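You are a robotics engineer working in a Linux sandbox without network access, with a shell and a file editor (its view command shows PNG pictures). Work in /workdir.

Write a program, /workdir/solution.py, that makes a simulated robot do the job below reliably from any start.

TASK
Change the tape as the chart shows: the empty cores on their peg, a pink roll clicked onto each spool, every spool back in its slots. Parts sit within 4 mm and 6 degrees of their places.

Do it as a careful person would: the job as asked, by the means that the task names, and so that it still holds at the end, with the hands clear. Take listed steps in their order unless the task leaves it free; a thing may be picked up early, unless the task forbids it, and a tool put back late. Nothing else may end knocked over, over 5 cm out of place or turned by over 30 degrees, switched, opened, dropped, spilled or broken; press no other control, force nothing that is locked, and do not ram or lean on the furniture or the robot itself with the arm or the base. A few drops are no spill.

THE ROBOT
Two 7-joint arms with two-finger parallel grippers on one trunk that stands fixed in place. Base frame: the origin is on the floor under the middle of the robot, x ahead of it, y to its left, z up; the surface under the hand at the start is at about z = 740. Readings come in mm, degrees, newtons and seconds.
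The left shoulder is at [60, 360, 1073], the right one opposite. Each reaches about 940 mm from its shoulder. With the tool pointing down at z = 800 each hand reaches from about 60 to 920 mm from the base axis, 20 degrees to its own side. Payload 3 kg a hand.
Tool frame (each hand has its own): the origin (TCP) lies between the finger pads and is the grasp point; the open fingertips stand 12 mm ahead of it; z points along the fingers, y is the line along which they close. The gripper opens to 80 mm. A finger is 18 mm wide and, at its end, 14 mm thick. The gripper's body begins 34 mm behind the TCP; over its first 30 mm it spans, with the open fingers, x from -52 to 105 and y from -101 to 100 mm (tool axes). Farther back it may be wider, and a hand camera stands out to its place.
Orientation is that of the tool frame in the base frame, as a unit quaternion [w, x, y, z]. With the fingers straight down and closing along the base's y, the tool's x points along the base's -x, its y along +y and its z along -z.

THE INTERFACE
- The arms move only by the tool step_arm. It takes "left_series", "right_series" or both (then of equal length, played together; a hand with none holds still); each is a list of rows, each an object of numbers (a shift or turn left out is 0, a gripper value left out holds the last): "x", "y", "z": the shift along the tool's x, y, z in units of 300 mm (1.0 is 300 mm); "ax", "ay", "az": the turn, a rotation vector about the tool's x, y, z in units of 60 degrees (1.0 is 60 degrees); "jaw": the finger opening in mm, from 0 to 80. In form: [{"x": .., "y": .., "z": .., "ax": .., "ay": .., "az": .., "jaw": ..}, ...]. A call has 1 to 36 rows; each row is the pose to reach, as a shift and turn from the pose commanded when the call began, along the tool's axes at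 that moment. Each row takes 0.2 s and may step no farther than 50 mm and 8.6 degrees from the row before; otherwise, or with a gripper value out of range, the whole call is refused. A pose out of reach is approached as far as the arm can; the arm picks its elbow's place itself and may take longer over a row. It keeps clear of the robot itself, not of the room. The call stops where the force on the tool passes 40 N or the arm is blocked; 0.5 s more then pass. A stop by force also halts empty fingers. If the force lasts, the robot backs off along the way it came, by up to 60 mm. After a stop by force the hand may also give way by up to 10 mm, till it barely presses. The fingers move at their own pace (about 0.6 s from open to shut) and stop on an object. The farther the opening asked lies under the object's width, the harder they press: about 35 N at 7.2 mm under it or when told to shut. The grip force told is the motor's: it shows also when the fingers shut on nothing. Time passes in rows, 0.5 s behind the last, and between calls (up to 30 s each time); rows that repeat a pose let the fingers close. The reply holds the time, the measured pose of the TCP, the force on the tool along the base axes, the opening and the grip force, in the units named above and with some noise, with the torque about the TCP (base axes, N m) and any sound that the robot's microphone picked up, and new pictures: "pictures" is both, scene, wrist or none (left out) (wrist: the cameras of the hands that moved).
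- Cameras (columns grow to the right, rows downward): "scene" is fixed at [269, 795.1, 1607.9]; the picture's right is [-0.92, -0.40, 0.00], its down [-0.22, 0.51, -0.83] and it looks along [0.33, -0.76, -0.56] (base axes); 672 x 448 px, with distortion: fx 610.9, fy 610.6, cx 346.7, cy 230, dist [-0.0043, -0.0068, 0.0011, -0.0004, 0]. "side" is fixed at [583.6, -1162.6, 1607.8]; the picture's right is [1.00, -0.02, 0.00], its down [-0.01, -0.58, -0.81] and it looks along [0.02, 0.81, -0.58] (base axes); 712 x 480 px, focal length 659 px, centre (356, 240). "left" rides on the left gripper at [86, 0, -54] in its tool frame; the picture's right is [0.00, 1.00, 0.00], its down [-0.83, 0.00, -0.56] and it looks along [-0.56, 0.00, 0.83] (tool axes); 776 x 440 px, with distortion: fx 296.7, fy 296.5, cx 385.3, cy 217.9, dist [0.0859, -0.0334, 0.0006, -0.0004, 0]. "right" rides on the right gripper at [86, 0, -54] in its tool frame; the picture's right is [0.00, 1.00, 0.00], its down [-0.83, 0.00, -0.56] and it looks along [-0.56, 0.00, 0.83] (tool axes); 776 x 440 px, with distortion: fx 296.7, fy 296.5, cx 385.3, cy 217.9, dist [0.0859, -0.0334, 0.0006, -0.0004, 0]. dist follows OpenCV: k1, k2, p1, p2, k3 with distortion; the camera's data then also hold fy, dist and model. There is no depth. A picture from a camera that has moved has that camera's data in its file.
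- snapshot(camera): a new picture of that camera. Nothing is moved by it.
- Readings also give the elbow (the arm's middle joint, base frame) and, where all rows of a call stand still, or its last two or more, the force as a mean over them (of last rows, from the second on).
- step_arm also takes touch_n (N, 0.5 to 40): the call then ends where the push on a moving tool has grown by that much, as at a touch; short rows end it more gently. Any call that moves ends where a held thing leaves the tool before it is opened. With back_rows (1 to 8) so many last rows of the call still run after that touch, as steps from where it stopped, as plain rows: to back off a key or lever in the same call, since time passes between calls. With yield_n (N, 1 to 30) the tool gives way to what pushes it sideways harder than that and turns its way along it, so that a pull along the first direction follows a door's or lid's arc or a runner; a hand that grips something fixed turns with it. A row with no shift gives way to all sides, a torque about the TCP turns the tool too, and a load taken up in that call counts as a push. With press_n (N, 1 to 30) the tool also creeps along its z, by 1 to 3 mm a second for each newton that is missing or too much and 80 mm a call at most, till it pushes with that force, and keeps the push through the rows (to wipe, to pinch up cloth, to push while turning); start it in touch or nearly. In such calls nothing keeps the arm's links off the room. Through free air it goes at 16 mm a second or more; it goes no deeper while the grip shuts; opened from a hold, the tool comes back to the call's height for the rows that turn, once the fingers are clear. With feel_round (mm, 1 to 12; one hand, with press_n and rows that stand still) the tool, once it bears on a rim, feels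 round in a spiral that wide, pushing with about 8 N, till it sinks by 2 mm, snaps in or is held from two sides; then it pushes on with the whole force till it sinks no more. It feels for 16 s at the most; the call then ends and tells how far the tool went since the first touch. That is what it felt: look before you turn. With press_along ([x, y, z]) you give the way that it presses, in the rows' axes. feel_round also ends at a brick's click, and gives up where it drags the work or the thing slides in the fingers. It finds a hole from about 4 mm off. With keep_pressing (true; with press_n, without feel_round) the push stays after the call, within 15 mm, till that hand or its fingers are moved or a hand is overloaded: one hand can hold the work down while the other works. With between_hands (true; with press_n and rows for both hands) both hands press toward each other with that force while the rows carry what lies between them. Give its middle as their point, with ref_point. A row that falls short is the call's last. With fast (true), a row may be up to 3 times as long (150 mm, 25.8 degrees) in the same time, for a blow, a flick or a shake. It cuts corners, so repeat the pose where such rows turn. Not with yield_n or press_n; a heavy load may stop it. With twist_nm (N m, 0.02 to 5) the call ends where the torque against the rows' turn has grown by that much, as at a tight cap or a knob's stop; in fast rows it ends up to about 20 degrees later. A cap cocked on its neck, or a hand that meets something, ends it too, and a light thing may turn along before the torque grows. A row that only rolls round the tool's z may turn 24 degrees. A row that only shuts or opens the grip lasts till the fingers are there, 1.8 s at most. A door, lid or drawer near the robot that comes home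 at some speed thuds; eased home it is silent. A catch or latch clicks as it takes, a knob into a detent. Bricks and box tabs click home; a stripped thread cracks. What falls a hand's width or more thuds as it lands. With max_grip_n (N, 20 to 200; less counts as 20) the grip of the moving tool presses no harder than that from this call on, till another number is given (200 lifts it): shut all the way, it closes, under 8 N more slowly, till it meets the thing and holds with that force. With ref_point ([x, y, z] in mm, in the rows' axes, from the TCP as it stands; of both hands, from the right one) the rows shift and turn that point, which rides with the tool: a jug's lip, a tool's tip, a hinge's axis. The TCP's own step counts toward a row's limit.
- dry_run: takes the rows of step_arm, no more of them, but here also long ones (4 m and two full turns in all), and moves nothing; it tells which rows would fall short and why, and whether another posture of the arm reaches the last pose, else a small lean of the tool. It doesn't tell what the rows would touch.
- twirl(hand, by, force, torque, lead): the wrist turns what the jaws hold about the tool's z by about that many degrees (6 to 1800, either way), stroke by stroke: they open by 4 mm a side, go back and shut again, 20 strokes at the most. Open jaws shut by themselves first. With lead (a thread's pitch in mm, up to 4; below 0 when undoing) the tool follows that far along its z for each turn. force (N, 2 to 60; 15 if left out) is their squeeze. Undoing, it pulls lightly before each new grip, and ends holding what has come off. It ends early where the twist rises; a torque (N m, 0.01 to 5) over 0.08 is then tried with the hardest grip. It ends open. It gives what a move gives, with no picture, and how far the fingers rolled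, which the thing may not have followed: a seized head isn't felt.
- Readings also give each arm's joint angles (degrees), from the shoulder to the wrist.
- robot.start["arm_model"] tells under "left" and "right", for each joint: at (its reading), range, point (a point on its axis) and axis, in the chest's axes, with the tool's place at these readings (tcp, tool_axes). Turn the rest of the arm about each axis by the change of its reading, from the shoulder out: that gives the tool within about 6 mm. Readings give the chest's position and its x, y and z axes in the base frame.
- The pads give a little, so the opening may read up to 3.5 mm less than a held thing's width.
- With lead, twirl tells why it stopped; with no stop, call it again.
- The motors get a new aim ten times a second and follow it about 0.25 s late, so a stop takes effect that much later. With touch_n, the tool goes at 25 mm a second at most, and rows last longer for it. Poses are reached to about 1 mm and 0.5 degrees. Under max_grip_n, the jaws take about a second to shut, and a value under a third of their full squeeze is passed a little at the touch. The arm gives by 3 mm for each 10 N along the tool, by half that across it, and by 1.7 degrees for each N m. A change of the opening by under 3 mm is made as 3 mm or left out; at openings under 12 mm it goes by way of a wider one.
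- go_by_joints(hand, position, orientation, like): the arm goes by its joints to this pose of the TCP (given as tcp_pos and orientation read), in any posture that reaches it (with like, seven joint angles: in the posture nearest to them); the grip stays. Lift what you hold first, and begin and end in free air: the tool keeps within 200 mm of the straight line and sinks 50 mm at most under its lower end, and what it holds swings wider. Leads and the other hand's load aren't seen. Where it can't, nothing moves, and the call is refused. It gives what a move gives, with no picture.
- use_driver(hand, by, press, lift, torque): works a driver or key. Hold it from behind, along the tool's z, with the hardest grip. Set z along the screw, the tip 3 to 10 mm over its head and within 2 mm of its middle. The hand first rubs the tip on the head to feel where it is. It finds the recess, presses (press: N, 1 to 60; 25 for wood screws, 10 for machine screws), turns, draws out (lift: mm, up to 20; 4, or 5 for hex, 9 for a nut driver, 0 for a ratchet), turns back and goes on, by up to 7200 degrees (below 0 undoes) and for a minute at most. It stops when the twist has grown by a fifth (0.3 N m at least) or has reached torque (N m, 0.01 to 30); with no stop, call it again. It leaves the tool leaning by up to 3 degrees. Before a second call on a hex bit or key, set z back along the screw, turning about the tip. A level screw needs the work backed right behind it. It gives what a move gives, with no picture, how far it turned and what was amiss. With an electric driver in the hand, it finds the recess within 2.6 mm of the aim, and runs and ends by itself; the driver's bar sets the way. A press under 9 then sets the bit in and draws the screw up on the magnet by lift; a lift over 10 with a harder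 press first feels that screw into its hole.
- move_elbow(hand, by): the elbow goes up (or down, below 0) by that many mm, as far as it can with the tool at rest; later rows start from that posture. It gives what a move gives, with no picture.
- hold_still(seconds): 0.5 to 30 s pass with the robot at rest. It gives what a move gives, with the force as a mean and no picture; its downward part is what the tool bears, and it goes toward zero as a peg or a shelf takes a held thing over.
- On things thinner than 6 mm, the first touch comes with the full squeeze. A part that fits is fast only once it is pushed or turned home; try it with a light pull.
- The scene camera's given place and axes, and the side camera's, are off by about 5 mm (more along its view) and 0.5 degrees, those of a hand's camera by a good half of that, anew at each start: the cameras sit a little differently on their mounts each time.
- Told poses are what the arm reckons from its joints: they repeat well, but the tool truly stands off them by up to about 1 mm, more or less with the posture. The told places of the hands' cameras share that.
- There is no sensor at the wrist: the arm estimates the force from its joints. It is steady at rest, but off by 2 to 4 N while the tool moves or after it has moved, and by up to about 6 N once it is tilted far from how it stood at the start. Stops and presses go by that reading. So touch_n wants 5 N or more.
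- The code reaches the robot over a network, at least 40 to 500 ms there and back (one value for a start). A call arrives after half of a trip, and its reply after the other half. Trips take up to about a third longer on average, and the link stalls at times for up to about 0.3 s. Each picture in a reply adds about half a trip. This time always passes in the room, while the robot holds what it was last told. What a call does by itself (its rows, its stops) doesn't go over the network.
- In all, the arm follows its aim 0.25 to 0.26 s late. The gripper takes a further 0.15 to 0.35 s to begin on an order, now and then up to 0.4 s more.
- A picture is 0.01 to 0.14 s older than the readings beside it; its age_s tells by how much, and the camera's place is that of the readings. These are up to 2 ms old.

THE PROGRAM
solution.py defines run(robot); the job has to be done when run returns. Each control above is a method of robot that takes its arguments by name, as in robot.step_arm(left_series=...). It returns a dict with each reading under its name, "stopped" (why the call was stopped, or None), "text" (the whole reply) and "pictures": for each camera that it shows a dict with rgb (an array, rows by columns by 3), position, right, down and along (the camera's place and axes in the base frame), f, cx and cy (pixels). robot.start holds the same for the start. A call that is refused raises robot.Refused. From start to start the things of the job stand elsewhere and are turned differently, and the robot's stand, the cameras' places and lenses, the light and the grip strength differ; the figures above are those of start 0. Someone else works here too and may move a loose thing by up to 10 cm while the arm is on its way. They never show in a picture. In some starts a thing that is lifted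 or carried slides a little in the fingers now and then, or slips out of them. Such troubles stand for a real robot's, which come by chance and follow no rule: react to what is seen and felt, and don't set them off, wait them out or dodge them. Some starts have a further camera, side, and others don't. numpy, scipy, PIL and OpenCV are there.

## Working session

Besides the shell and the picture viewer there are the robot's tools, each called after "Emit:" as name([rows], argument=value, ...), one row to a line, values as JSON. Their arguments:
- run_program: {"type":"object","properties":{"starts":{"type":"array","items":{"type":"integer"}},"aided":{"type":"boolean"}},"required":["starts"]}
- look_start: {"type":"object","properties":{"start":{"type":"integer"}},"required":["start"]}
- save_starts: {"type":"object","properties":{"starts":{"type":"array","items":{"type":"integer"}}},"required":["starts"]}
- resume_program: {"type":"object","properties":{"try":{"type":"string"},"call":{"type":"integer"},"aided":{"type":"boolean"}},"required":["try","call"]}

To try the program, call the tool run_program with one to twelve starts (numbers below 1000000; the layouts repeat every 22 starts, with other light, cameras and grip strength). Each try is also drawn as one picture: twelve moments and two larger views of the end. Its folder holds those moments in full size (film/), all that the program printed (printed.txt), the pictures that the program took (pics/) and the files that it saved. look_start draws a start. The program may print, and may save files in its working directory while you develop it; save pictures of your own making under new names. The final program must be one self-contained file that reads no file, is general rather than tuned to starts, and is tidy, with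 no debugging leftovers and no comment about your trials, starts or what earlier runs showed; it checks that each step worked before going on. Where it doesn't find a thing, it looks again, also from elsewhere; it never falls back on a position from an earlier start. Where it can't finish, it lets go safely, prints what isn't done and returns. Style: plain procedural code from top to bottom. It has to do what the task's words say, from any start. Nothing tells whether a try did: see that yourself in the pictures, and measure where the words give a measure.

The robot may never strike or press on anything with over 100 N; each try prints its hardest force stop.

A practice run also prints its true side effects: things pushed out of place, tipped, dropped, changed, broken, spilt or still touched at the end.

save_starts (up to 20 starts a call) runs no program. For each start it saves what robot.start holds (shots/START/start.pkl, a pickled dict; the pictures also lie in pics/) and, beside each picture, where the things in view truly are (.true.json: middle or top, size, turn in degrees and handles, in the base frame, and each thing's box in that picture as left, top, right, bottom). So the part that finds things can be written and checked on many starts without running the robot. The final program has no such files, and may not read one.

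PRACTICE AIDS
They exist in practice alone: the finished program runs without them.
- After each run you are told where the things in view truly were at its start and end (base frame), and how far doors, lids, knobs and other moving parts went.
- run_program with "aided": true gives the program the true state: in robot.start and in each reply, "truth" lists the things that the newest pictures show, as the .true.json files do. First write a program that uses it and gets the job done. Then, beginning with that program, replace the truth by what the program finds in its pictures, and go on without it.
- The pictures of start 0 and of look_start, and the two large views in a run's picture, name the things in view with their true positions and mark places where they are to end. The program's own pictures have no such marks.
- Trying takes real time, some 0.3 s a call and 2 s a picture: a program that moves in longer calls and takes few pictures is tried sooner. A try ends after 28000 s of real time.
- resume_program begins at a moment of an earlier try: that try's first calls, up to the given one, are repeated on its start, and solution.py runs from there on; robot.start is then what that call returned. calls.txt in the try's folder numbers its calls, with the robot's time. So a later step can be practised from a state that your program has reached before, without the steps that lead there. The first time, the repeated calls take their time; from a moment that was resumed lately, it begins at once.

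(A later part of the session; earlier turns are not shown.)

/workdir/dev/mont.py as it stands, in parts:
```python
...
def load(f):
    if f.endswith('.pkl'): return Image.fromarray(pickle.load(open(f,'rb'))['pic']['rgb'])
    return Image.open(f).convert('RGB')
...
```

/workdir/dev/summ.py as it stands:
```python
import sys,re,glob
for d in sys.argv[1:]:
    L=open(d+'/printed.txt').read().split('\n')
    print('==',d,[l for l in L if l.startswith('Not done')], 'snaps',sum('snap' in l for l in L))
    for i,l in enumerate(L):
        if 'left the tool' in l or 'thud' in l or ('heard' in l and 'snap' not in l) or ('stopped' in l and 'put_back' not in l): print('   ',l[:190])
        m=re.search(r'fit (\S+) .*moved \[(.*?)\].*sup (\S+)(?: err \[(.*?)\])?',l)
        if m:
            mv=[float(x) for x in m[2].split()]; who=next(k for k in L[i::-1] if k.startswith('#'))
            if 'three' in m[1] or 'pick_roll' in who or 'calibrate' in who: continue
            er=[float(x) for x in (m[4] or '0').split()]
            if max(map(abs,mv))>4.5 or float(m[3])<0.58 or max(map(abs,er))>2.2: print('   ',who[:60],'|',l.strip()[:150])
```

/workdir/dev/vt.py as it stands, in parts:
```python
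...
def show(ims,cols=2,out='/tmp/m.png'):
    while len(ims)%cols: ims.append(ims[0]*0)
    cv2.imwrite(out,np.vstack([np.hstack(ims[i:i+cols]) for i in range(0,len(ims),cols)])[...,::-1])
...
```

Emit:
run_program(starts=[4,6,7,8,9,10], aided=true)

```text
start 4: the program ran to its end; ended at 480 s after 272 calls; force stops 0; side effects: none; picture: runs/014_start4/film.png
truly, at the start (base frame, mm): tape spool middle [708.0, 78.0, 825.0], turned 155.0 degrees; empty core middle [708.0, 78.0, 824.0], turned 108.0 degrees; tape spool middle [708.0, 0.0, 825.0], turned 155.0 degrees; empty core middle [708.0, 0.0, 824.0], turned 108.0 degrees; tape spool middle [708.0, -78.0, 825.0], turned 156.0 degrees; empty core middle [708.0, -78.0, 824.0], turned 108.0 degrees; pink tape roll middle [541.0, -226.0, 752.0], turned -70.0 degrees; pink tape roll middle [725.0, -224.0, 752.0], turned -73.0 degrees; pink tape roll middle [817.0, -378.0, 752.0], turned 50.0 degrees; bucket lid middle [753.0, -706.0, 1038.0], turned 0.0 degrees; wide tape dispenser middle [676.0, 61.0, 797.0], turned -90.0 degrees; red bucket middle [753.0, -706.0, 888.0], turned 0.0 degrees; coupler ring middle [656.0, 360.0, 748.0], turned -90.0 degrees; gold icing tip middle [756.0, 375.0, 767.0], turned -90.0 degrees; tape chart middle [951.0, 65.0, 873.0], turned -98.0 degrees; coupler ring middle [656.0, 420.0, 748.0], turned -90.0 degrees
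truly, at the end (base frame, mm): tape spool middle [708.0, 77.0, 825.0], turned -1.0 degrees; empty core middle [676.0, 192.0, 814.0], turned 86.0 degrees; tape spool middle [709.0, 0.0, 825.0], turned 180.0 degrees; empty core middle [679.0, 196.0, 790.0], turned 81.0 degrees; tape spool middle [707.0, -79.0, 825.0], turned 0.0 degrees; empty core middle [676.0, 197.0, 766.0], turned 85.0 degrees; pink tape roll middle [707.0, -79.0, 825.0], turned 180.0 degrees; pink tape roll middle [709.0, 0.0, 825.0], turned 180.0 degrees; pink tape roll middle [708.0, 77.0, 825.0], turned -1.0 degrees; coupler ring middle [656.0, 360.0, 748.0], turned -90.0 degrees; gold icing tip middle [756.0, 375.0, 767.0], turned -90.0 degrees; coupler ring middle [656.0, 420.0, 748.0], turned -90.0 degrees; silver icing tip middle [756.0, 425.0, 767.0], turned -90.0 degrees; wide tape dispenser middle [676.0, 62.0, 797.0], turned -90.0 degrees; nozzle stand middle [756.0, 425.0, 751.0], turned -90.0 degrees; black icing tip middle [756.0, 475.0, 767.0], turned -90.0 degrees
1.2 1003.7] F [-1.6, -21.3, 3.5] w 79.3 q [-19, 37, 38, 108, 86, 65, -50] ['heard: snap']
#255 445 r press_home/move [ 649.5  -90.2 1004.7] F [-1.6, -1.1, 2.4] w 79.2 q [-24, 34, 36, 111, 83, 71, -49] 
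#256 448 r pass_to_right/move [ 649.9 -110.2 1112. ] F [-0.8, -0.8, 0.2] w 50.2 q [-14, 11, 30, 107, 45, 59, -8] 
#257 450 r pass_to_right/move [ 649.4  -19.2 1111.6] F [0.1, -0.6, 0.8] w 50.2 q [11, 25, 24, 80, -10, 77, 36] 
#258 451 look v065_r pass_to_right/look  
      fit roll_shape [ 649.2  -20.4 1002.9] moved [-0.5 -0.6  1.3] lean [-0.7 -0.3] sup 0.88 err [-0.8 -0.4  0.9]
#259 453 r pass_to_right/move [ 649.7  -19.1 1043.1] F [-0.4, -0.7, 0.8] w 50.2 q [11, 27, 23, 88, -11, 68, 36] 
#260 455 r pass_to_right/grip [ 649.6  -19.1 1043.1] F [-0.4, -1.1, 0.9] w 25.9 q [11, 27, 23, 88, -11, 68, 36] 
#261 457 l pass_to_right/grip [ 649.6   -4.9 1001. ] F [0.7, -1.0, -1.2] w 21.8 q [18, 32, -2, 106, 103, 80, -139] 
#262 459 l pass_to_right/shift_by/move [ 649.8   30.2 1001.4] F [0.7, -0.5, -1.6] w 21.8 q [16, 31, -3, 108, 101, 83, -139] 
#263 461 l pass_to_right/move [ 650.3  250.5 1001.7] F [0.2, -0.1, -0.2] w 21.8 q [1, 31, -14, 109, 86, 102, -140] 
#264 463 r put_back/move [708.5  77.7 951.9] F [-0.1, -0.8, -0.4] w 25.9 q [24, 55, 19, 54, -16, 74, 40] 
#265 464 look v066_r put_back/loaded_spool_in_right/look spool [708, 77, 910] t90 | roll [708, 77, 910] t90 
      fit roll_shape [708.3  76.7 911.8] moved [0.1 0.4 0.5] lean [-0.3 -0. ] sup 0.91 err [ 0.3 -0.3  1.8]
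#266 466 r put_back/carry/move [707.9  77.4 930.4] F [0.1, -0.3, 0.0] w 25.9 q [24, 56, 19, 55, -16, 71, 40] 
#267 468 r put_back/carry/move [708.5  77.7 888.7] F [-1.4, 0.0, 1.0] w 25.9 q [24, 58, 18, 56, -17, 67, 40] 
#268 471 r put_back/carry/move [709.1  77.5 866.1] F [0.5, -1.6, 0.8] w 25.9 q [24, 60, 18, 56, -17, 65, 41] ["stopped in row 10 (right hand): the force on the tool changed by as much as was asked; the commanded pose now lies on the row's line, as far along as the tool got"]
#269 473 r put_back/grip [709.1  77.5 866.1] F [0.5, -1.4, 0.9] w 47.9 q [24, 60, 18, 56, -17, 65, 41] 
#270 475 r put_back/shift_by/move [708.6  77.4 950.2] F [0.9, -0.4, -0.1] w 47.9 q [25, 55, 18, 54, -16, 74, 40] 
#271 476 look v067_r put_back/look spool [708, 77, 825] t90 | roll [708, 77, 825] t90 
      fit <lambda> [707.9  76.2 827.7] moved [-0.9 -1.1  1.1] lean [-0.6  0.2] sup 0.97 err [-0.1 -0.8  2.7]
#272 480 r move [ 567.4 -290.  1054.9] F [1.2, 0.5, -0.8] w 47.9 q [-5, -5, 13, 127, 1, 58, 7] 
END

start 6: the program ran to its end; ended at 333 s after 234 calls; force stops 0; side effects: td hub0 is still touched; picture: runs/014_start6/film.png
truly, at the start (base frame, mm): tape spool middle [708.0, 78.0, 825.0], turned 155.0 degrees; empty core middle [708.0, 78.0, 824.0], turned 108.0 degrees; tape spool middle [708.0, 0.0, 825.0], turned 155.0 degrees; empty core middle [708.0, 0.0, 824.0], turned 108.0 degrees; tape spool middle [708.0, -78.0, 825.0], turned 156.0 degrees; empty core middle [708.0, -78.0, 824.0], turned 108.0 degrees; pink tape roll middle [599.0, -308.0, 752.0], turned 122.0 degrees; pink tape roll middle [787.0, -214.0, 752.0], turned -84.0 degrees; pink tape roll middle [775.0, -351.0, 752.0], turned -95.0 degrees; wide tape dispenser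 middle [676.0, 61.0, 797.0], turned -90.0 degrees; coupler ring middle [656.0, 360.0, 748.0], turned -90.0 degrees
truly, at the end (base frame, mm): tape spool middle [650.0, -20.0, 1001.0], turned 2.0 degrees; empty core middle [677.0, 193.0, 814.0], turned 93.0 degrees; tape spool middle [708.0, -1.0, 825.0], turned 180.0 degrees; empty core middle [675.0, 194.0, 790.0], turned 91.0 degrees; tape spool middle [707.0, -79.0, 825.0], turned 0.0 degrees; empty core middle [679.0, 196.0, 766.0], turned 79.0 degrees; pink tape roll middle [707.0, -79.0, 825.0], turned 0.0 degrees; pink tape roll middle [679.0, -184.0, 752.0], turned -75.0 degrees; pink tape roll middle [708.0, -1.0, 825.0], turned 180.0 degrees; wide tape dispenser middle [676.0, 61.0, 797.0], turned -90.0 degrees; tape chart middle [965.0, 101.0, 873.0], turned -88.0 degrees; coupler ring middle [656.0, 360.0, 748.0], turned -90.0 degrees
ick_roll/move [ 741.8 -212.6  797.7] F [1.7, 0.9, -0.9] w 35.5 q [-5, 49, 20, 89, -22, 45, -65] 
#225 323 look v058_r again/pick_roll/look  
      fit roll_shape [ 786.9 -213.   751.8] moved [ 0.9  1.  -0.2] lean [ 0.1 -0.3] sup 0.91 err [-0.1  1.  -0.2]
#226 324 r again/pick_roll/move [ 741.5 -213.7  782.3] F [0.2, 1.9, -1.6] w 35.5 q [-4, 51, 20, 89, -22, 44, -65] 
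#227 325 r again/pick_roll/move [ 742.2 -213.5  766.5] F [-1.2, 0.4, 0.2] w 35.5 q [-4, 53, 19, 88, -22, 43, -65] 
#228 326 r again/pick_roll/grip [ 742.2 -213.6  766.5] F [-0.8, 1.1, 0.2] w 14.0 q [-4, 53, 19, 88, -23, 43, -65] 
#229 328 r pick_roll/shift_by/move [ 742.  -213.4  885.3] F [-0.7, 1.9, -1.4] w 14.0 q [-6, 40, 23, 91, -18, 53, -67] 
#230 331 r slide_roll_on/move [ 650.4 -209.7 1045.3] F [-1.5, 0.8, -2.6] w 0.0 q [-35, 16, 41, 113, 42, 58, -64] ['heard: thud', 'stopped in row 9 (right hand): the held thing left the tool; the commanded pose is now the measured one']
Not done: a part slipped out of the right hand
Traceback (most recent call last):
  File "solution.py", line 872, in run
    _run(robot)
    ~~~~^^^^^^^
  File "solution.py", line 821, in run
    slide_roll_on()
    ~~~~~~~~~~~~~^^
  File "solution.py", line 704, in slide_roll_on
    move('right', spool + bench @ vec(0, -190, 45), bench @ turn(X, 45) @ turn(Z, 45) @ DOWN)
    ~~~~^^^^^^^^^^^^^^^^^^^^^^^^^^^^^^^^^^^^^^^^^^^^^^^^^^^^^^^^^^^^^^^^^^^^^^^^^^^^^^^^^^^^^
  File "solution.py", line 125, in move
    raise Slip('a part slipped out of the %s hand' % hand)
<run_path>.Slip: a part slipped out of the right hand
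#231 332 look v059_l look roll [679, -185, 752] t0 
#232 333 look v060_r look roll [679, -184, 752] t0 
scene [('tape spool', [650.0, -20.0, 1001.0], 90), ('empty core', [677.0, 193.0, 814.0], 180), ('tape spool', [708.0, -1.0, 825.0], 90), ('empty core', [675.0, 194.0, 790.0], 180), ('tape spool', [707.0, -79.0, 825.0], 90), ('empty core', [679.0, 196.0, 766.0], 180), ('pink tape roll', [707.0, -79.0, 825.0], 90), ('pink tape roll', [679.0, -184.0, 752.0], 0), ('pink tape roll', [708.0, -1.0, 825.0], 90)]
side [('tape spool', [650.0, -20.0, 1001.0], 90), ('empty core', [677.0, 193.0, 814.0], 180), ('tape spool', [708.0, -1.0, 825.0], 90), ('empty core', [675.0, 194.0, 790.0], 180), ('tape spool', [707.0, -79.0, 825.0], 90), ('empty core', [679.0, 196.0, 766.0], 180), ('pink tape roll', [707.0, -79.0, 825.0], 90), ('pink tape roll', [679.0, -184.0, 752.0], 0), ('pink tape roll', [708.0, -1.0, 825.0], 90)]
END

start 7: the program ran to its end; ended at 214 s after 154 calls; force stops 0; side effects: td hub1 is still touched; picture: runs/014_start7/film.png
truly, at the start (base frame, mm): tape spool middle [708.0, 78.0, 825.0], turned 155.0 degrees; empty core middle [708.0, 78.0, 824.0], turned 108.0 degrees; tape spool middle [708.0, 0.0, 825.0], turned 155.0 degrees; empty core middle [708.0, 0.0, 824.0], turned 108.0 degrees; tape spool middle [708.0, -78.0, 825.0], turned 156.0 degrees; empty core middle [708.0, -78.0, 824.0], turned 108.0 degrees; pink tape roll middle [582.0, -215.0, 752.0], turned -91.0 degrees; pink tape roll middle [828.0, -288.0, 752.0], turned -85.0 degrees; pink tape roll middle [650.0, -360.0, 752.0], turned 73.0 degrees; wide tape dispenser middle [676.0, 61.0, 797.0], turned -90.0 degrees; coupler ring middle [656.0, 360.0,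 748.0], turned -90.0 degrees; gold icing tip middle [756.0, 375.0, 767.0], turned -90.0 degrees; coupler ring middle [656.0, 420.0, 748.0], turned -90.0 degrees; bucket lid middle [753.0, -706.0, 1038.0], turned 0.0 degrees; silver icing tip middle [756.0, 425.0, 767.0], turned -90.0 degrees; coupler ring middle [656.0, 480.0, 748.0], turned -90.0 degrees
truly, at the end (base frame, mm): tape spool middle [709.0, 78.0, 825.0], turned -180.0 degrees; empty core middle [709.0, 78.0, 824.0], turned 180.0 degrees; tape spool middle [650.0, -20.0, 1000.0], turned 160.0 degrees; empty core middle [678.0, 196.0, 790.0], turned 95.0 degrees; tape spool middle [707.0, -79.0, 825.0], turned 0.0 degrees; empty core middle [679.0, 196.0, 766.0], turned 74.0 degrees; pink tape roll middle [673.0, -215.0, 752.0], turned -169.0 degrees; pink tape roll middle [828.0, -288.0, 752.0], turned -85.0 degrees; pink tape roll middle [707.0, -79.0, 825.0], turned 0.0 degrees; wide tape dispenser middle [676.0, 62.0, 797.0], turned -90.0 degrees; tape chart middle [951.0, 85.0, 873.0], turned -90.0 degrees; coupler ring middle [656.0, 360.0, 748.0], turned -90.0 degrees
199.1  797.3] F [0.2, -1.7, 2.7] w 35.8 q [10, 18, 9, 145, -10, 17, -62] 
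#145 204 look v038_r again/pick_roll/look spool [650, -20, 1000] t90 
      fit roll_shape [ 527.1 -198.5  751.9] moved [-0.9 -0.5  0.9] lean [-0.1  0.1] sup 0.91 err [ 1.1  0.5 -0.1]
#146 205 r again/pick_roll/move [ 482.  -198.2  782.1] F [1.1, -1.4, 0.9] w 35.8 q [11, 21, 8, 145, -12, 15, -60] 
#147 207 r again/pick_roll/move [ 482.3 -198.3  765.9] F [0.8, -0.4, 1.9] w 35.8 q [12, 24, 7, 144, -13, 13, -59] 
#148 208 r again/pick_roll/grip [ 482.2 -198.3  765.8] F [0.7, -0.5, 2.1] w 14.5 q [12, 24, 7, 144, -13, 13, -59] 
#149 210 r pick_roll/shift_by/move [ 481.5 -199.1  885.3] F [0.8, 0.6, 0.3] w 14.5 q [6, 3, 14, 147, -2, 30, -68] 
#150 212 r slide_roll_on/move [ 649.3 -209.2 1045.2] F [1.9, 0.1, 1.6] w 0.0 q [-6, 12, 10, 112, 50, 63, -68] ['heard: thud', 'stopped in row 9 (right hand): the held thing left the tool; the commanded pose is now the measured one']
Not done: a part slipped out of the right hand
Traceback (most recent call last):
  File "solution.py", line 872, in run
    _run(robot)
    ~~~~^^^^^^^
  File "solution.py", line 821, in run
    slide_roll_on()
    ~~~~~~~~~~~~~^^
  File "solution.py", line 704, in slide_roll_on
    move('right', spool + bench @ vec(0, -190, 45), bench @ turn(X, 45) @ turn(Z, 45) @ DOWN)
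    ~~~~^^^^^^^^^^^^^^^^^^^^^^^^^^^^^^^^^^^^^^^^^^^^^^^^^^^^^^^^^^^^^^^^^^^^^^^^^^^^^^^^^^^^^
  File "solution.py", line 125, in move
    raise Slip('a part slipped out of the %s hand' % hand)
<run_path>.Slip: a part slipped out of the right hand
#151 213 look v039_l look roll [673, -215, 752] t0 | dispenser [676, 62, 797] t0 
#152 214 look v040_r look  
scene [('tape spool', [709.0, 78.0, 825.0], 90), ('empty core', [709.0, 78.0, 824.0], 90), ('tape spool', [650.0, -20.0, 1000.0], 90), ('empty core', [678.0, 196.0, 790.0], 180), ('tape spool', [707.0, -79.0, 825.0], 90), ('empty core', [679.0, 196.0, 766.0], 180), ('pink tape roll', [673.0, -215.0, 752.0], 0), ('pink tape roll', [828.0, -288.0, 752.0], 0), ('pink tape roll', [707.0, -79.0, 825.0], 90)]
side [('tape spool', [709.0, 78.0, 825.0], 90), ('empty core', [709.0, 78.0, 824.0], 90), ('tape spool', [650.0, -20.0, 1000.0], 90), ('empty core', [678.0, 196.0, 790.0], 180), ('tape spool', [707.0, -79.0, 825.0], 90), ('empty core', [679.0, 196.0, 766.0], 180), ('pink tape roll', [673.0, -215.0, 752.0], 0), ('pink tape roll', [828.0, -288.0, 752.0], 0), ('pink tape roll', [707.0, -79.0, 825.0], 90)]
END

start 8: the program ran to its end; ended at 385 s after 261 calls; force stops 0; side effects: none; picture: runs/014_start8/film.png
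truly, at the start (base frame, mm): tape spool middle [708.0, 78.0, 825.0], turned 155.0 degrees; empty core middle [708.0, 78.0, 824.0], turned 108.0 degrees; tape spool middle [708.0, 0.0, 825.0], turned 155.0 degrees; empty core middle [708.0, 0.0, 824.0], turned 108.0 degrees; tape spool middle [708.0, -78.0, 825.0], turned 156.0 degrees; empty core middle [708.0, -78.0, 824.0], turned 108.0 degrees; pink tape roll middle [612.0, -204.0, 752.0], turned -91.0 degrees; pink tape roll middle [739.0, -237.0, 752.0], turned -89.0 degrees; pink tape roll middle [587.0, -370.0, 752.0], turned 177.0 degrees; wide tape dispenser middle [676.0, 61.0, 797.0], turned -90.0 degrees; coupler ring middle [656.0, 360.0, 748.0], turned -90.0 degrees; gold icing tip middle [756.0, 375.0, 767.0], turned -90.0 degrees; coupler ring middle [656.0, 420.0, 748.0], turned -90.0 degrees; silver icing tip middle [756.0, 425.0, 767.0], turned -90.0 degrees; tape chart middle [925.0, -80.0, 873.0], turned -87.0 degrees; nozzle stand middle [756.0, 425.0, 751.0], turned -90.0 degrees
truly, at the end (base frame, mm): tape spool middle [708.0, 78.0, 825.0], turned 0.0 degrees; empty core middle [674.0, 199.0, 823.0], turned 84.0 degrees; tape spool middle [707.0, -1.0, 825.0], turned 0.0 degrees; empty core middle [675.0, 198.0, 790.0], turned 83.0 degrees; tape spool middle [708.0, -79.0, 825.0], turned 0.0 degrees; empty core middle [674.0, 195.0, 766.0], turned 103.0 degrees; pink tape roll middle [707.0, -1.0, 825.0], turned 180.0 degrees; pink tape roll middle [708.0, 78.0, 825.0], turned 180.0 degrees; pink tape roll middle [708.0, -79.0, 825.0], turned 180.0 degrees; wide tape dispenser middle [676.0, 62.0, 797.0], turned -90.0 degrees
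88, 68, -50] 
#243 352 r press_home/move [654.  -31.1 998. ] F [0.4, -22.2, 1.3] w 79.4 q [-15, 36, 33, 107, 88, 67, -50] ['heard: snap']
#244 354 r press_home/move [650.6 -89.6 999.3] F [-0.5, -0.2, -1.9] w 79.4 q [-20, 33, 31, 110, 84, 73, -50] 
#245 356 r pass_to_right/move [ 650.8 -110.4 1109.5] F [-1.7, 0.9, -1.4] w 50.4 q [-10, 11, 25, 107, 47, 60, -10] 
#246 359 r pass_to_right/move [ 650.3  -20.3 1109.7] F [1.5, -0.6, -1.4] w 50.4 q [14, 24, 20, 81, -8, 76, 34] 
#247 359 look v062_r pass_to_right/look  
      fit roll_shape [649.9 -19.9 998.9] moved [-0.4 -0.  -0.7] lean [-0.1 -0.1] sup 0.94 err [-0.1  0.1 -1.1]
#248 361 r pass_to_right/move [ 649.6  -18.7 1038.8] F [0.0, 0.1, -0.4] w 50.4 q [14, 26, 19, 89, -9, 66, 35] 
#249 363 r pass_to_right/grip [ 649.9  -19.  1038.8] F [-0.4, 0.5, -0.5] w 25.9 q [14, 26, 19, 89, -9, 66, 35] 
#250 364 l pass_to_right/grip [650.3  -4.2 998.9] F [-0.8, 4.3, 3.7] w 22.0 q [20, 32, -4, 106, 104, 81, -139] 
#251 366 l pass_to_right/shift_by/move [649.8  30.9 999.1] F [1.0, 3.8, 3.6] w 22.0 q [19, 31, -7, 108, 102, 84, -140] 
#252 368 l pass_to_right/move [649.9 249.7 999.3] F [-0.7, 3.6, 3.4] w 22.0 q [4, 31, -17, 109, 88, 103, -140] 
#253 370 r put_back/move [708.7  76.8 949.9] F [0.2, 2.3, -2.4] w 25.9 q [25, 54, 16, 54, -14, 73, 39] 
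#254 372 look v063_r put_back/loaded_spool_in_right/look spool [709, 77, 910] t90 | roll [709, 77, 910] t90 
      fit roll_shape [708.8  76.7 910.1] moved [ 0.1 -0.2  0.4] lean [-0.4 -0.6] sup 0.91 err [-0.2 -0.3  0.1]
#255 373 r put_back/carry/move [708.5  79.6 928.9] F [-0.1, 2.2, 0.4] w 25.9 q [26, 56, 16, 54, -14, 71, 39] 
#256 375 r put_back/carry/move [708.5  79.  887. ] F [0.4, 2.0, 0.3] w 25.9 q [26, 59, 15, 56, -14, 67, 40] 
#257 378 r put_back/carry/move [708.9  79.2 864.2] F [0.7, 0.4, -0.9] w 25.9 q [26, 60, 15, 56, -14, 65, 39] ["stopped in row 10 (right hand): the force on the tool changed by as much as was asked; the commanded pose now lies on the row's line, as far along as the tool got"]
#258 379 r put_back/grip [708.9  79.3 864.2] F [0.9, 0.5, -1.0] w 47.9 q [26, 60, 15, 56, -14, 65, 40] 
#259 381 r put_back/shift_by/move [708.4  79.1 949.4] F [0.6, 0.4, -3.2] w 47.9 q [26, 55, 15, 53, -13, 73, 39] 
#260 382 look v064_r put_back/look roll [708, 78, 825] t90 
      fit <lambda> [707.6  78.1 825.1] moved [-1.2  0.2  0.5] lean [-0.2  0.1] sup 0.99 err [-0.4  0.1  0.1]
#261 385 r move [ 568.1 -290.6 1053.3] F [1.6, 2.9, -1.1] w 47.9 q [-2, -5, 10, 127, 1, 58, 7] 
END

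start 9: the program ran to its end; ended at 383 s after 261 calls; force stops 0; side effects: none; picture: runs/014_start9/film.png
truly, at the start (base frame, mm): tape spool middle [708.0, 28.0, 825.0], turned 155.0 degrees; empty core middle [708.0, 28.0, 824.0], turned 108.0 degrees; tape spool middle [708.0, -50.0, 825.0], turned 155.0 degrees; empty core middle [708.0, -50.0, 824.0], turned 108.0 degrees; tape spool middle [708.0, -128.0, 825.0], turned 156.0 degrees; empty core middle [708.0, -128.0, 824.0], turned 108.0 degrees; pink tape roll middle [614.0, -268.0, 752.0], turned -89.0 degrees; pink tape roll middle [758.0, -307.0, 752.0], turned 92.0 degrees; pink tape roll middle [614.0, -417.0, 752.0], turned -56.0 degrees; wide tape dispenser middle [676.0, 11.0, 797.0], turned -90.0 degrees; coupler ring middle [656.0, 310.0, 748.0], turned -90.0 degrees; bucket lid middle [753.0, -756.0, 1038.0], turned 0.0 degrees; coupler ring middle [656.0, 370.0, 748.0], turned -90.0 degrees; gold icing tip middle [756.0, 325.0, 767.0], turned -90.0 degrees
truly, at the end (base frame, mm): tape spool middle [709.0, 27.0, 825.0], turned 180.0 degrees; empty core middle [674.0, 143.0, 814.0], turned 91.0 degrees; tape spool middle [708.0, -51.0, 825.0], turned 0.0 degrees; empty core middle [674.0, 145.0, 790.0], turned 97.0 degrees; tape spool middle [707.0, -130.0, 825.0], turned 0.0 degrees; empty core middle [677.0, 143.0, 766.0], turned 68.0 degrees; pink tape roll middle [707.0, -130.0, 825.0], turned 180.0 degrees; pink tape roll middle [709.0, 27.0, 825.0], turned 0.0 degrees; pink tape roll middle [708.0, -51.0, 825.0], turned 180.0 degrees; coupler ring middle [656.0, 310.0, 748.0], turned -90.0 degrees; coupler ring middle [656.0, 370.0, 748.0],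 turned -90.0 degrees; wide tape dispenser middle [676.0, 12.0, 797.0], turned -90.0 degrees; coupler ring middle [656.0, 430.0, 748.0], turned -90.0 degrees
9.4 q [-19, 34, 30, 110, 85, 72, -50] ['heard: snap']
#244 353 r press_home/move [ 649.9 -140.   999.3] F [-1.3, 2.5, 1.8] w 79.4 q [-23, 32, 28, 111, 81, 78, -50] 
#245 355 r pass_to_right/move [ 650.3 -160.5 1109.3] F [-2.4, 1.3, 0.9] w 50.3 q [-14, 9, 23, 109, 47, 64, -13] 
#246 358 r pass_to_right/move [ 650.3  -70.2 1109.7] F [-3.0, 0.5, 1.0] w 50.3 q [8, 19, 22, 88, -8, 74, 31] 
#247 358 look v062_r pass_to_right/look roll [649, -70, 1000] t90 
      fit roll_shape [649.3 -70.  999.4] moved [-0.6  0.1 -0.1] lean [-0.1 -0.1] sup 0.94 err [ 0.3 -0.  -0.6]
#248 360 r pass_to_right/move [ 648.9  -69.1 1040. ] F [-2.9, 0.0, 1.9] w 50.3 q [8, 22, 21, 96, -8, 64, 32] 
#249 362 r pass_to_right/grip [ 649.4  -69.1 1039.6] F [-2.5, 0.9, 1.6] w 25.8 q [8, 22, 21, 96, -8, 64, 32] 
#250 363 l pass_to_right/grip [649.8 -55.2 999.1] F [3.4, 0.0, 1.3] w 21.8 q [30, 35, -10, 102, 110, 80, -138] 
#251 365 l pass_to_right/shift_by/move [650.  -20.1 998.7] F [4.2, -0.4, 1.5] w 21.8 q [27, 33, -11, 105, 108, 82, -138] 
#252 367 l pass_to_right/move [650.5 200.1 999.4] F [3.1, -1.3, 1.3] w 21.8 q [12, 31, -20, 111, 93, 101, -140] 
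#253 368 r put_back/move [708.2  28.1 950.2] F [-0.7, 1.3, 0.7] w 25.8 q [18, 47, 20, 68, -16, 68, 38] 
#254 369 look v063_r put_back/loaded_spool_in_right/look spool [707, 27, 910] t89 | roll [707, 27, 910] t89 
      fit roll_shape [707.6  26.6 909.2] moved [ 0.3 -0.1 -0.1] lean [-0.1 -0.6] sup 0.92 err [ 0.6 -0.4 -0.8]
#255 370 r put_back/carry/move [707.5  29.9 929.8] F [-0.5, 1.2, 0.6] w 25.8 q [18, 48, 20, 69, -16, 65, 38] 
#256 373 r put_back/carry/move [707.4  29.1 887.7] F [0.5, -0.1, 2.7] w 25.8 q [18, 51, 19, 70, -17, 61, 39] 
#257 375 r put_back/carry/move [708.5  29.4 864.3] F [-1.8, -0.2, 1.7] w 25.8 q [19, 53, 18, 70, -17, 60, 39] ["stopped in row 10 (right hand): the force on the tool changed by as much as was asked; the commanded pose now lies on the row's line, as far along as the tool got"]
#258 377 r put_back/grip [708.1  28.4 864.5] F [-2.5, -0.5, 1.2] w 47.8 q [18, 53, 18, 70, -17, 59, 39] 
#259 378 r put_back/shift_by/move [707.4  28.5 948.7] F [-1.9, 1.1, -0.3] w 47.8 q [18, 47, 19, 68, -15, 67, 38] 
#260 379 look v064_r put_back/look spool [709, 27, 825] t90 | roll [709, 27, 825] t90 | dispenser [676, 12, 797] t0 
      fit <lambda> [708.4  27.1 825.4] moved [ 0.1 -0.6  0.9] lean [-0.1  0.1] sup 0.94 err [-0.6  0.1  0.4]
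#261 382 r move [ 568.2 -340.9 1055.1] F [-1.7, 1.4, 0.7] w 47.8 q [-10, -6, 12, 128, 2, 58, 1] 
END

start 10: the program ran to its end; ended at 404 s after 272 calls; force stops 0; side effects: none; picture: runs/014_start10/film.png
truly, at the start (base frame, mm): tape spool middle [708.0, 78.0, 825.0], turned 155.0 degrees; empty core middle [708.0, 78.0, 824.0], turned 108.0 degrees; tape spool middle [708.0, 0.0, 825.0], turned 155.0 degrees; empty core middle [708.0, 0.0, 824.0], turned 108.0 degrees; tape spool middle [708.0, -78.0, 825.0], turned 156.0 degrees; empty core middle [708.0, -78.0, 824.0], turned 108.0 degrees; pink tape roll middle [582.0, -212.0, 752.0], turned 97.0 degrees; pink tape roll middle [779.0, -256.0, 752.0], turned -3.0 degrees; pink tape roll middle [590.0, -370.0, 752.0], turned -87.0 degrees; wide tape dispenser middle [676.0, 61.0, 797.0], turned -90.0 degrees; coupler ring middle [656.0, 360.0, 748.0], turned -90.0 degrees; gold icing tip middle [756.0, 375.0, 767.0], turned -90.0 degrees; coupler ring middle [656.0, 420.0, 748.0], turned -90.0 degrees; silver icing tip middle [756.0, 425.0, 767.0], turned -90.0 degrees; nozzle stand middle [756.0, 425.0, 751.0], turned -90.0 degrees; coupler ring middle [656.0, 480.0, 748.0], turned -90.0 degrees
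truly, at the end (base frame, mm): tape spool middle [708.0, 79.0, 825.0], turned 178.0 degrees; empty core middle [676.0, 192.0, 814.0], turned 92.0 degrees; tape spool middle [709.0, -1.0, 825.0], turned 180.0 degrees; empty core middle [676.0, 197.0, 790.0], turned 106.0 degrees; tape spool middle [707.0, -79.0, 825.0], turned 0.0 degrees; empty core middle [678.0, 197.0, 766.0], turned 80.0 degrees; pink tape roll middle [707.0, -79.0, 825.0], turned 0.0 degrees; pink tape roll middle [708.0, 79.0, 825.0], turned 178.0 degrees; pink tape roll middle [709.0, -1.0, 825.0], turned 180.0 degrees; coupler ring middle [656.0, 360.0, 748.0], turned -90.0 degrees; gold icing tip middle [756.0, 375.0, 767.0], turned -90.0 degrees; coupler ring middle [656.0, 420.0, 748.0], turned -90.0 degrees; silver icing tip middle [756.0, 425.0, 767.0], turned -90.0 degrees; wide tape dispenser middle [676.0, 62.0, 797.0], turned -90.0 degrees; nozzle stand middle [756.0, 425.0, 751.0], turned -90.0 degrees; black icing tip middle [756.0, 475.0, 767.0], turned -90.0 degrees
 w 78.5 q [-14, 36, 32, 107, 88, 68, -50] ['heard: snap']
#255 375 r press_home/move [ 651.8  -90.3 1000. ] F [2.7, 0.2, -1.0] w 78.5 q [-19, 33, 30, 110, 85, 74, -50] 
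#256 377 r pass_to_right/move [ 651.6 -110.7 1109.5] F [-0.5, 0.1, -0.1] w 49.4 q [-9, 11, 24, 107, 47, 60, -10] 
#257 379 r pass_to_right/move [ 650.9  -20.8 1109.9] F [-1.5, 0.4, 0.4] w 49.4 q [15, 24, 19, 80, -8, 76, 34] 
#258 379 look v065_r pass_to_right/look roll [651, -19, 1000] t90 
      fit roll_shape [651.7 -19.3 999.8] moved [ 0.9  0.8 -0.3] lean [ 0.3 -0. ] sup 0.94 err [ 0.7 -0.3 -0.2]
#259 382 r pass_to_right/move [ 651.2  -17.7 1040. ] F [-1.6, 0.6, 0.8] w 49.4 q [15, 26, 18, 88, -9, 67, 35] 
#260 383 r pass_to_right/grip [ 651.4  -17.9 1040.4] F [-1.5, 0.5, 0.7] w 25.6 q [15, 26, 18, 88, -9, 67, 35] 
#261 384 l pass_to_right/grip [ 651.3   -4.7 1000.3] F [0.8, -3.3, 1.9] w 21.7 q [16, 32, 0, 106, 103, 79, -139] 
#262 386 l pass_to_right/shift_by/move [651.   29.8 999.8] F [0.3, -1.8, 1.4] w 21.7 q [15, 31, -3, 108, 101, 82, -140] 
#263 388 l pass_to_right/move [650.6 249.3 999.7] F [0.3, -4.2, 2.6] w 21.7 q [1, 31, -13, 109, 87, 101, -140] 
#264 390 r put_back/move [708.7  79.4 950.5] F [-1.6, 0.7, 0.4] w 25.6 q [26, 55, 16, 53, -13, 73, 38] 
#265 391 look v066_r put_back/loaded_spool_in_right/look spool [709, 77, 910] t89 | roll [709, 77, 910] t88 
      fit roll_shape [709.8  77.1 910. ] moved [ 0.7 -0.7  0. ] lean [-0.1 -1.4] sup 0.87 err [0.8 0.1 0. ]
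#266 392 r put_back/carry/move [708.7  79.5 929.3] F [-1.9, 0.3, 0.1] w 25.6 q [26, 56, 15, 54, -13, 71, 39] 
#267 394 r put_back/carry/move [708.5  79.6 889.2] F [-0.3, 1.0, 1.6] w 25.6 q [26, 58, 15, 56, -14, 67, 39] 
#268 397 r put_back/carry/move [708.6  79.9 865.6] F [-1.3, 1.1, 2.3] w 25.6 q [26, 60, 14, 56, -14, 65, 39] ["stopped in row 11 (right hand): the force on the tool changed by as much as was asked; the commanded pose now lies on the row's line, as far along as the tool got"]
#269 398 r put_back/grip [708.6  79.9 865.5] F [-1.3, 1.2, 1.7] w 47.6 q [26, 60, 14, 56, -14, 65, 39] 
#270 400 r put_back/shift_by/move [709.2  79.3 950. ] F [-1.0, 1.3, 0.4] w 47.6 q [26, 55, 15, 53, -12, 73, 39] 
#271 401 look v067_r put_back/look spool [708, 79, 825] t90 | roll [708, 79, 825] t90 | dispenser [676, 62, 797] t0 
      fit <lambda> [709.   78.7 825.9] moved [-0.6  0.6  0.8] lean [-1.3 -0. ] sup 0.99 err [ 1.  -0.3  0.9]
#272 404 r move [ 569.8 -290.6 1054.9] F [-2.1, 0.4, 0.9] w 47.6 q [-1, -5, 9, 127, 1, 58, 7] 
END
```

```bash
cd /workdir; python3 dev/summ.py runs/014* | grep -v "^ *raise\|run_path"; grep -n "core_to_peg\|drum_is\|cores_on" runs/014_start8/printed.txt | tail -8 | cut -c1-250
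```

```text
== runs/014_start10 [] snaps 3
    #138 201 r pick_roll/shift_by/move [ 545.1 -369.   832.6] F [-0.7, 0.0, 0.5] w 0.0 q [-4, 16, 3, 140, -2, 25, -89] ['stopped in row 4 (right hand): the held thing left the tool; the commande
== runs/014_start4 [] snaps 3
    #70 121 look v021_r press_home/look roll [650, -28, 1001] t9 | fit roll_shape [ 650.7  -27.1 1004.3] moved [1.  1.6 2.7] lean [0.1 2.4] sup 0.91 err [0.7 0.9 3.3]
    #92 163 look v024_r put_back/look spool [709, 78, 825] t90 | | fit <lambda> [707.1 -78.6 827.6] moved [-0.8 -0.4  1. ] lean [-0.6  0.1] sup 0.97 err [0.1 0.4 2.6]
    #154 267 look v041_r press_home/look roll [650, -29, 1001] t | fit roll_shape [ 650.4  -27.8 1004.1] moved [0.7 1.  2.6] lean [-0.3  2.3] sup 0.91 err [0.4 1.2 3.1]
    #176 308 look v044_r put_back/look roll [709, 0, 825] t90  | fit <lambda> [708.2  -0.8 829.3] moved [-0.4 -0.9  2.7] lean [-0.4 -0.4] sup 0.84 err [-0.8 -0.8  4.3]
    #222 386 r pick_roll/shift_by/move [ 772.  -377.5  839.7] F [0.7, -1.1, -0.7] w 0.0 q [-12, 46, 13, 86, -13, 49, -84] ['stopped in row 5 (right hand): the held thing left the tool; the comma
    #238 417 look v060_r slide_roll_on/roll_in_right/look   | fit roll_shape [ 651.   -95.5 1003. ] moved [0.7 0.4 0.5] lean [-0.1 -0. ] sup 0.76 err [1.  0.5 3. ]
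    #249 434 look v064_r press_home/look roll [650, -29, 1001] t | fit roll_shape [ 650.1  -28.1 1004.4] moved [0.4 0.7 2.8] lean [-0.7  3. ] sup 0.89 err [0.1 0.9 3.4]
    #271 476 look v067_r put_back/look spool [708, 77, 825] t90  | fit <lambda> [707.9  76.2 827.7] moved [-0.9 -1.1  1.1] lean [-0.6  0.2] sup 0.97 err [-0.1 -0.8  2.7]
== runs/014_start6 ['Not done: a part slipped out of the right hand'] snaps 2
    #230 331 r slide_roll_on/move [ 650.4 -209.7 1045.3] F [-1.5, 0.8, -2.6] w 0.0 q [-35, 16, 41, 113, 42, 58, -64] ['heard: thud', 'stopped in row 9 (right hand): the held thing left the tool;
== runs/014_start7 ['Not done: a part slipped out of the right hand'] snaps 1
    #54 76 r pick_roll/shift_by/move [ 537.8 -213.8  874.1] F [0.0, 0.7, 1.4] w 0.0 q [3, 12, 14, 138, -6, 31, -69] ['stopped in row 6 (right hand): the held thing left the tool; the commanded p
    #150 212 r slide_roll_on/move [ 649.3 -209.2 1045.2] F [1.9, 0.1, 1.6] w 0.0 q [-6, 12, 10, 112, 50, 63, -68] ['heard: thud', 'stopped in row 9 (right hand): the held thing left the tool; th
== runs/014_start8 [] snaps 3
== runs/014_start9 [] snaps 3
268:#195 285 look v049_l core_to_peg/spool_in_left/look  
272:#198 289 look v050_l core_to_peg/look core [676, 241, 903] t110 
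283:#207 301 look v051_l core_to_peg/look spool [676, 195, 867] t180 | core [674, 199, 823] t156 
284:      drum_is_bare -> True
287:#210 305 look v052_l core_to_peg/look  
288:      drum_is_bare -> True
289:      cores_on_peg -> 3
291:#212 308 l core_to_peg/carry/move [650.1  -4.6 999.8] F [0.8, 3.9, 3.5] w 14.9 q [20, 32, -4, 106, 104, 81, -139] 
```

```bash
cd /workdir; for r in 014_start4 014_start6 014_start7 014_start8 014_start10 013_start6 013_start2; do echo $r; awk '/^#/ && / w / {h=$3; for(i=1;i<=NF;i++) if($i=="w") w=$(i+1); if ($4 !~ /grip/ && (h in p) && p[h]<30 && (w-p[h]>0.25 || p[h]-w>0.25)) print "   ", $1,$2,$3,$4, p[h],"->",w; p[h]=w}' runs/$r/printed.txt | grep -v "find_rolls\|get_ready\|press_home/move"; done
```

```text
014_start4
    #222 386 r pick_roll/shift_by/move 14.3 -> 0.0
    #247 431 r slide_roll_on/shift_by/move 24.2 -> 24.5
014_start6
    #15 25 r pass_to_left/move 25.7 -> 25.4
    #67 100 r slide_roll_on/carry/move 14.4 -> 14.0
    #230 331 r slide_roll_on/move 14.0 -> 0.0
014_start7
    #54 76 r pick_roll/shift_by/move 14.5 -> 0.0
    #79 112 r slide_roll_on/shift_by/move 24.2 -> 24.5
    #150 212 r slide_roll_on/move 14.5 -> 0.0
014_start8
    #68 98 r slide_roll_on/shift_by/move 24.1 -> 24.5
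    #139 203 r slide_roll_on/move 14.6 -> 14.2
014_start10
    #138 201 r pick_roll/shift_by/move 14.2 -> 0.0
013_start6
    #56 86 r slide_roll_on/move 14.4 -> 14.0
    #182 261 r lift_out/shift_by/move 25.4 -> 0.0
013_start2
    #222 334 r pick_roll/shift_by/move 14.6 -> 14.3
```

```bash
cd /workdir; for r in runs/014*; do echo $r; grep -A1 "pass_to_left/look" $r/printed.txt | grep fit | awk 'NR%2==1' | sed 's/.*moved/   core moved/'; grep -A1 "roll_in_right/look" $r/printed.txt | grep fit | sed 's/.*moved/   roll moved/'; done; cat > /tmp/v.py <<'E'
import sys; sys.path.insert(0,'/workdir/dev')
from vt import *
run=sys.argv[1]; ims=[]
for n in sys.argv[2:]:
    r=run
    if '/' in n: r,n=n.split('/')
    d=pickle.load(open(f'/workdir/runs/{r}/{n}.pkl','rb')); ims.append((255*(np.asarray(d['pic']['rgb'])/255.)**.75).astype(np.uint8))
show(ims,2)
E
cp /tmp/v.py dev/v.py; python3 dev/v.py 014_start8 v050_l v051_l v052_l v032_l
```

```text
runs/014_start10
   core moved [-1.3  0.9 -1. ] lean [-0.1  0.1] sup 0.86 err [ 0.4  0.8 -0.9]
   core moved [-1.   1.  -1.8] lean [-0.2 -0. ] sup 0.89 err [-0.3  1.  -0.7]
   core moved [-0.4  1.  -0.7] lean [0.  0.2] sup 0.88 err [ 0.4  1.  -0.5]
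   roll moved [0.9 0.9 0.6] lean [0.3 0.4] sup 0.85 err [ 1.4 -0.1 -0.3]
   roll moved [-0.   0.4  0.4] lean [0.  0.2] sup 0.81 err [1.2 0.6 0.2]
   roll moved [ 1.4 -0.   0.4] lean [0.3 0.1] sup 0.79 err [1.1 0.8 0.1]
runs/014_start4
   core moved [-0.4  1.2 -2.3] lean [-0.  -0.3] sup 0.91 err [-0.7  0.5 -0.7]
   core moved [ 0.1  0.8 -2.7] lean [-0.5  0. ] sup 0.89 err [-0.2  1.1 -0.1]
   core moved [ 0.4  0.9 -2.9] lean [ 0.1 -0.6] sup 0.87 err [ 0.2  1.2 -0.3]
   roll moved [0.2 1.1 0.5] lean [0.2 0.1] sup 0.83 err [-0.2  0.4  2.2]
   roll moved [0.5 0.6 0.5] lean [0.1 0.2] sup 0.78 err [0.3 0.7 2.2]
   roll moved [0.7 0.4 0.5] lean [-0.1 -0. ] sup 0.76 err [1.  0.5 3. ]
runs/014_start6
   core moved [-0.   2.1 -3.2] lean [-0.1  2.1] sup 0.87 err [0.1 0.5 0. ]
   core moved [ 0.1  0.5 -1.4] lean [0.4 0.2] sup 0.89 err [ 0.2  0.9 -0.2]
   core moved [-0.7  1.5 -1.5] lean [-0.2  0.6] sup 0.89 err [-0.5  0.9 -0.3]
   roll moved [1.2 0.5 0.4] lean [ 0.1 -0.1] sup 0.80 err [ 0.6  0.2 -0.1]
   roll moved [1.2 0.7 0.5] lean [0.2 0.2] sup 0.77 err [0.8 0.6 0.6]
runs/014_start7
   core moved [-0.5  0.3 -0.2] lean [-0.1 -0.4] sup 0.86 err [ 0.2  1.1 -0.4]
   core moved [ 0.4  0.6 -0.1] lean [0.4 0. ] sup 0.86 err [ 0.1  0.4 -0.2]
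   roll moved [ 0.3 -0.   0.4] lean [ 0.4 -0.1] sup 0.83 err [1.  0.3 0.1]
runs/014_start8
   core moved [ 0.2  0.8 -0.5] lean [ 0.2 -0.1] sup 0.86 err [0.5 1.  0.1]
   core moved [ 0.5  0.8 -0.8] lean [-0.3 -0.8] sup 0.90 err [-0.2  0.9 -0.2]
   core moved [ 0.8  1.1 -0.3] lean [ 0.1 -0.7] sup 0.91 err [0.1 1.2 0.3]
   roll moved [1.1 0.3 0.4] lean [0.1 0.2] sup 0.80 err [ 0.2  0.7 -0.5]
   roll moved [-0.2  2.8  0.4] lean [0.8 0.2] sup 0.83 err [ 0.9  0.5 -0.1]
   roll moved [ 0.6 -0.   0.4] lean [0. 0.] sup 0.81 err [0.6 0.8 0. ]
runs/014_start9
   core moved [ 0.2  1.4 -1.2] lean [0. 0.] sup 0.83 err [ 0.1  1.3 -0.6]
   core moved [-0.6  1.9 -1.2] lean [-0.2  0.6] sup 0.81 err [-0.7  0.8 -0.7]
   core moved [-0.6  1.5 -2.6] lean [-0.2  0.1] sup 0.86 err [ 0.3  1.4 -1.1]
   roll moved [0.  0.5 0.4] lean [0.4 0.4] sup 0.87 err [ 1.   0.4 -0.5]
   roll moved [ 0.5 -0.3  0.4] lean [0.1 0.1] sup 0.81 err [ 0.7 -0.2 -0.7]
   roll moved [0.1 0.3 0.4] lean [0.2 0.3] sup 0.81 err [ 1.   0.8 -0.4]
```

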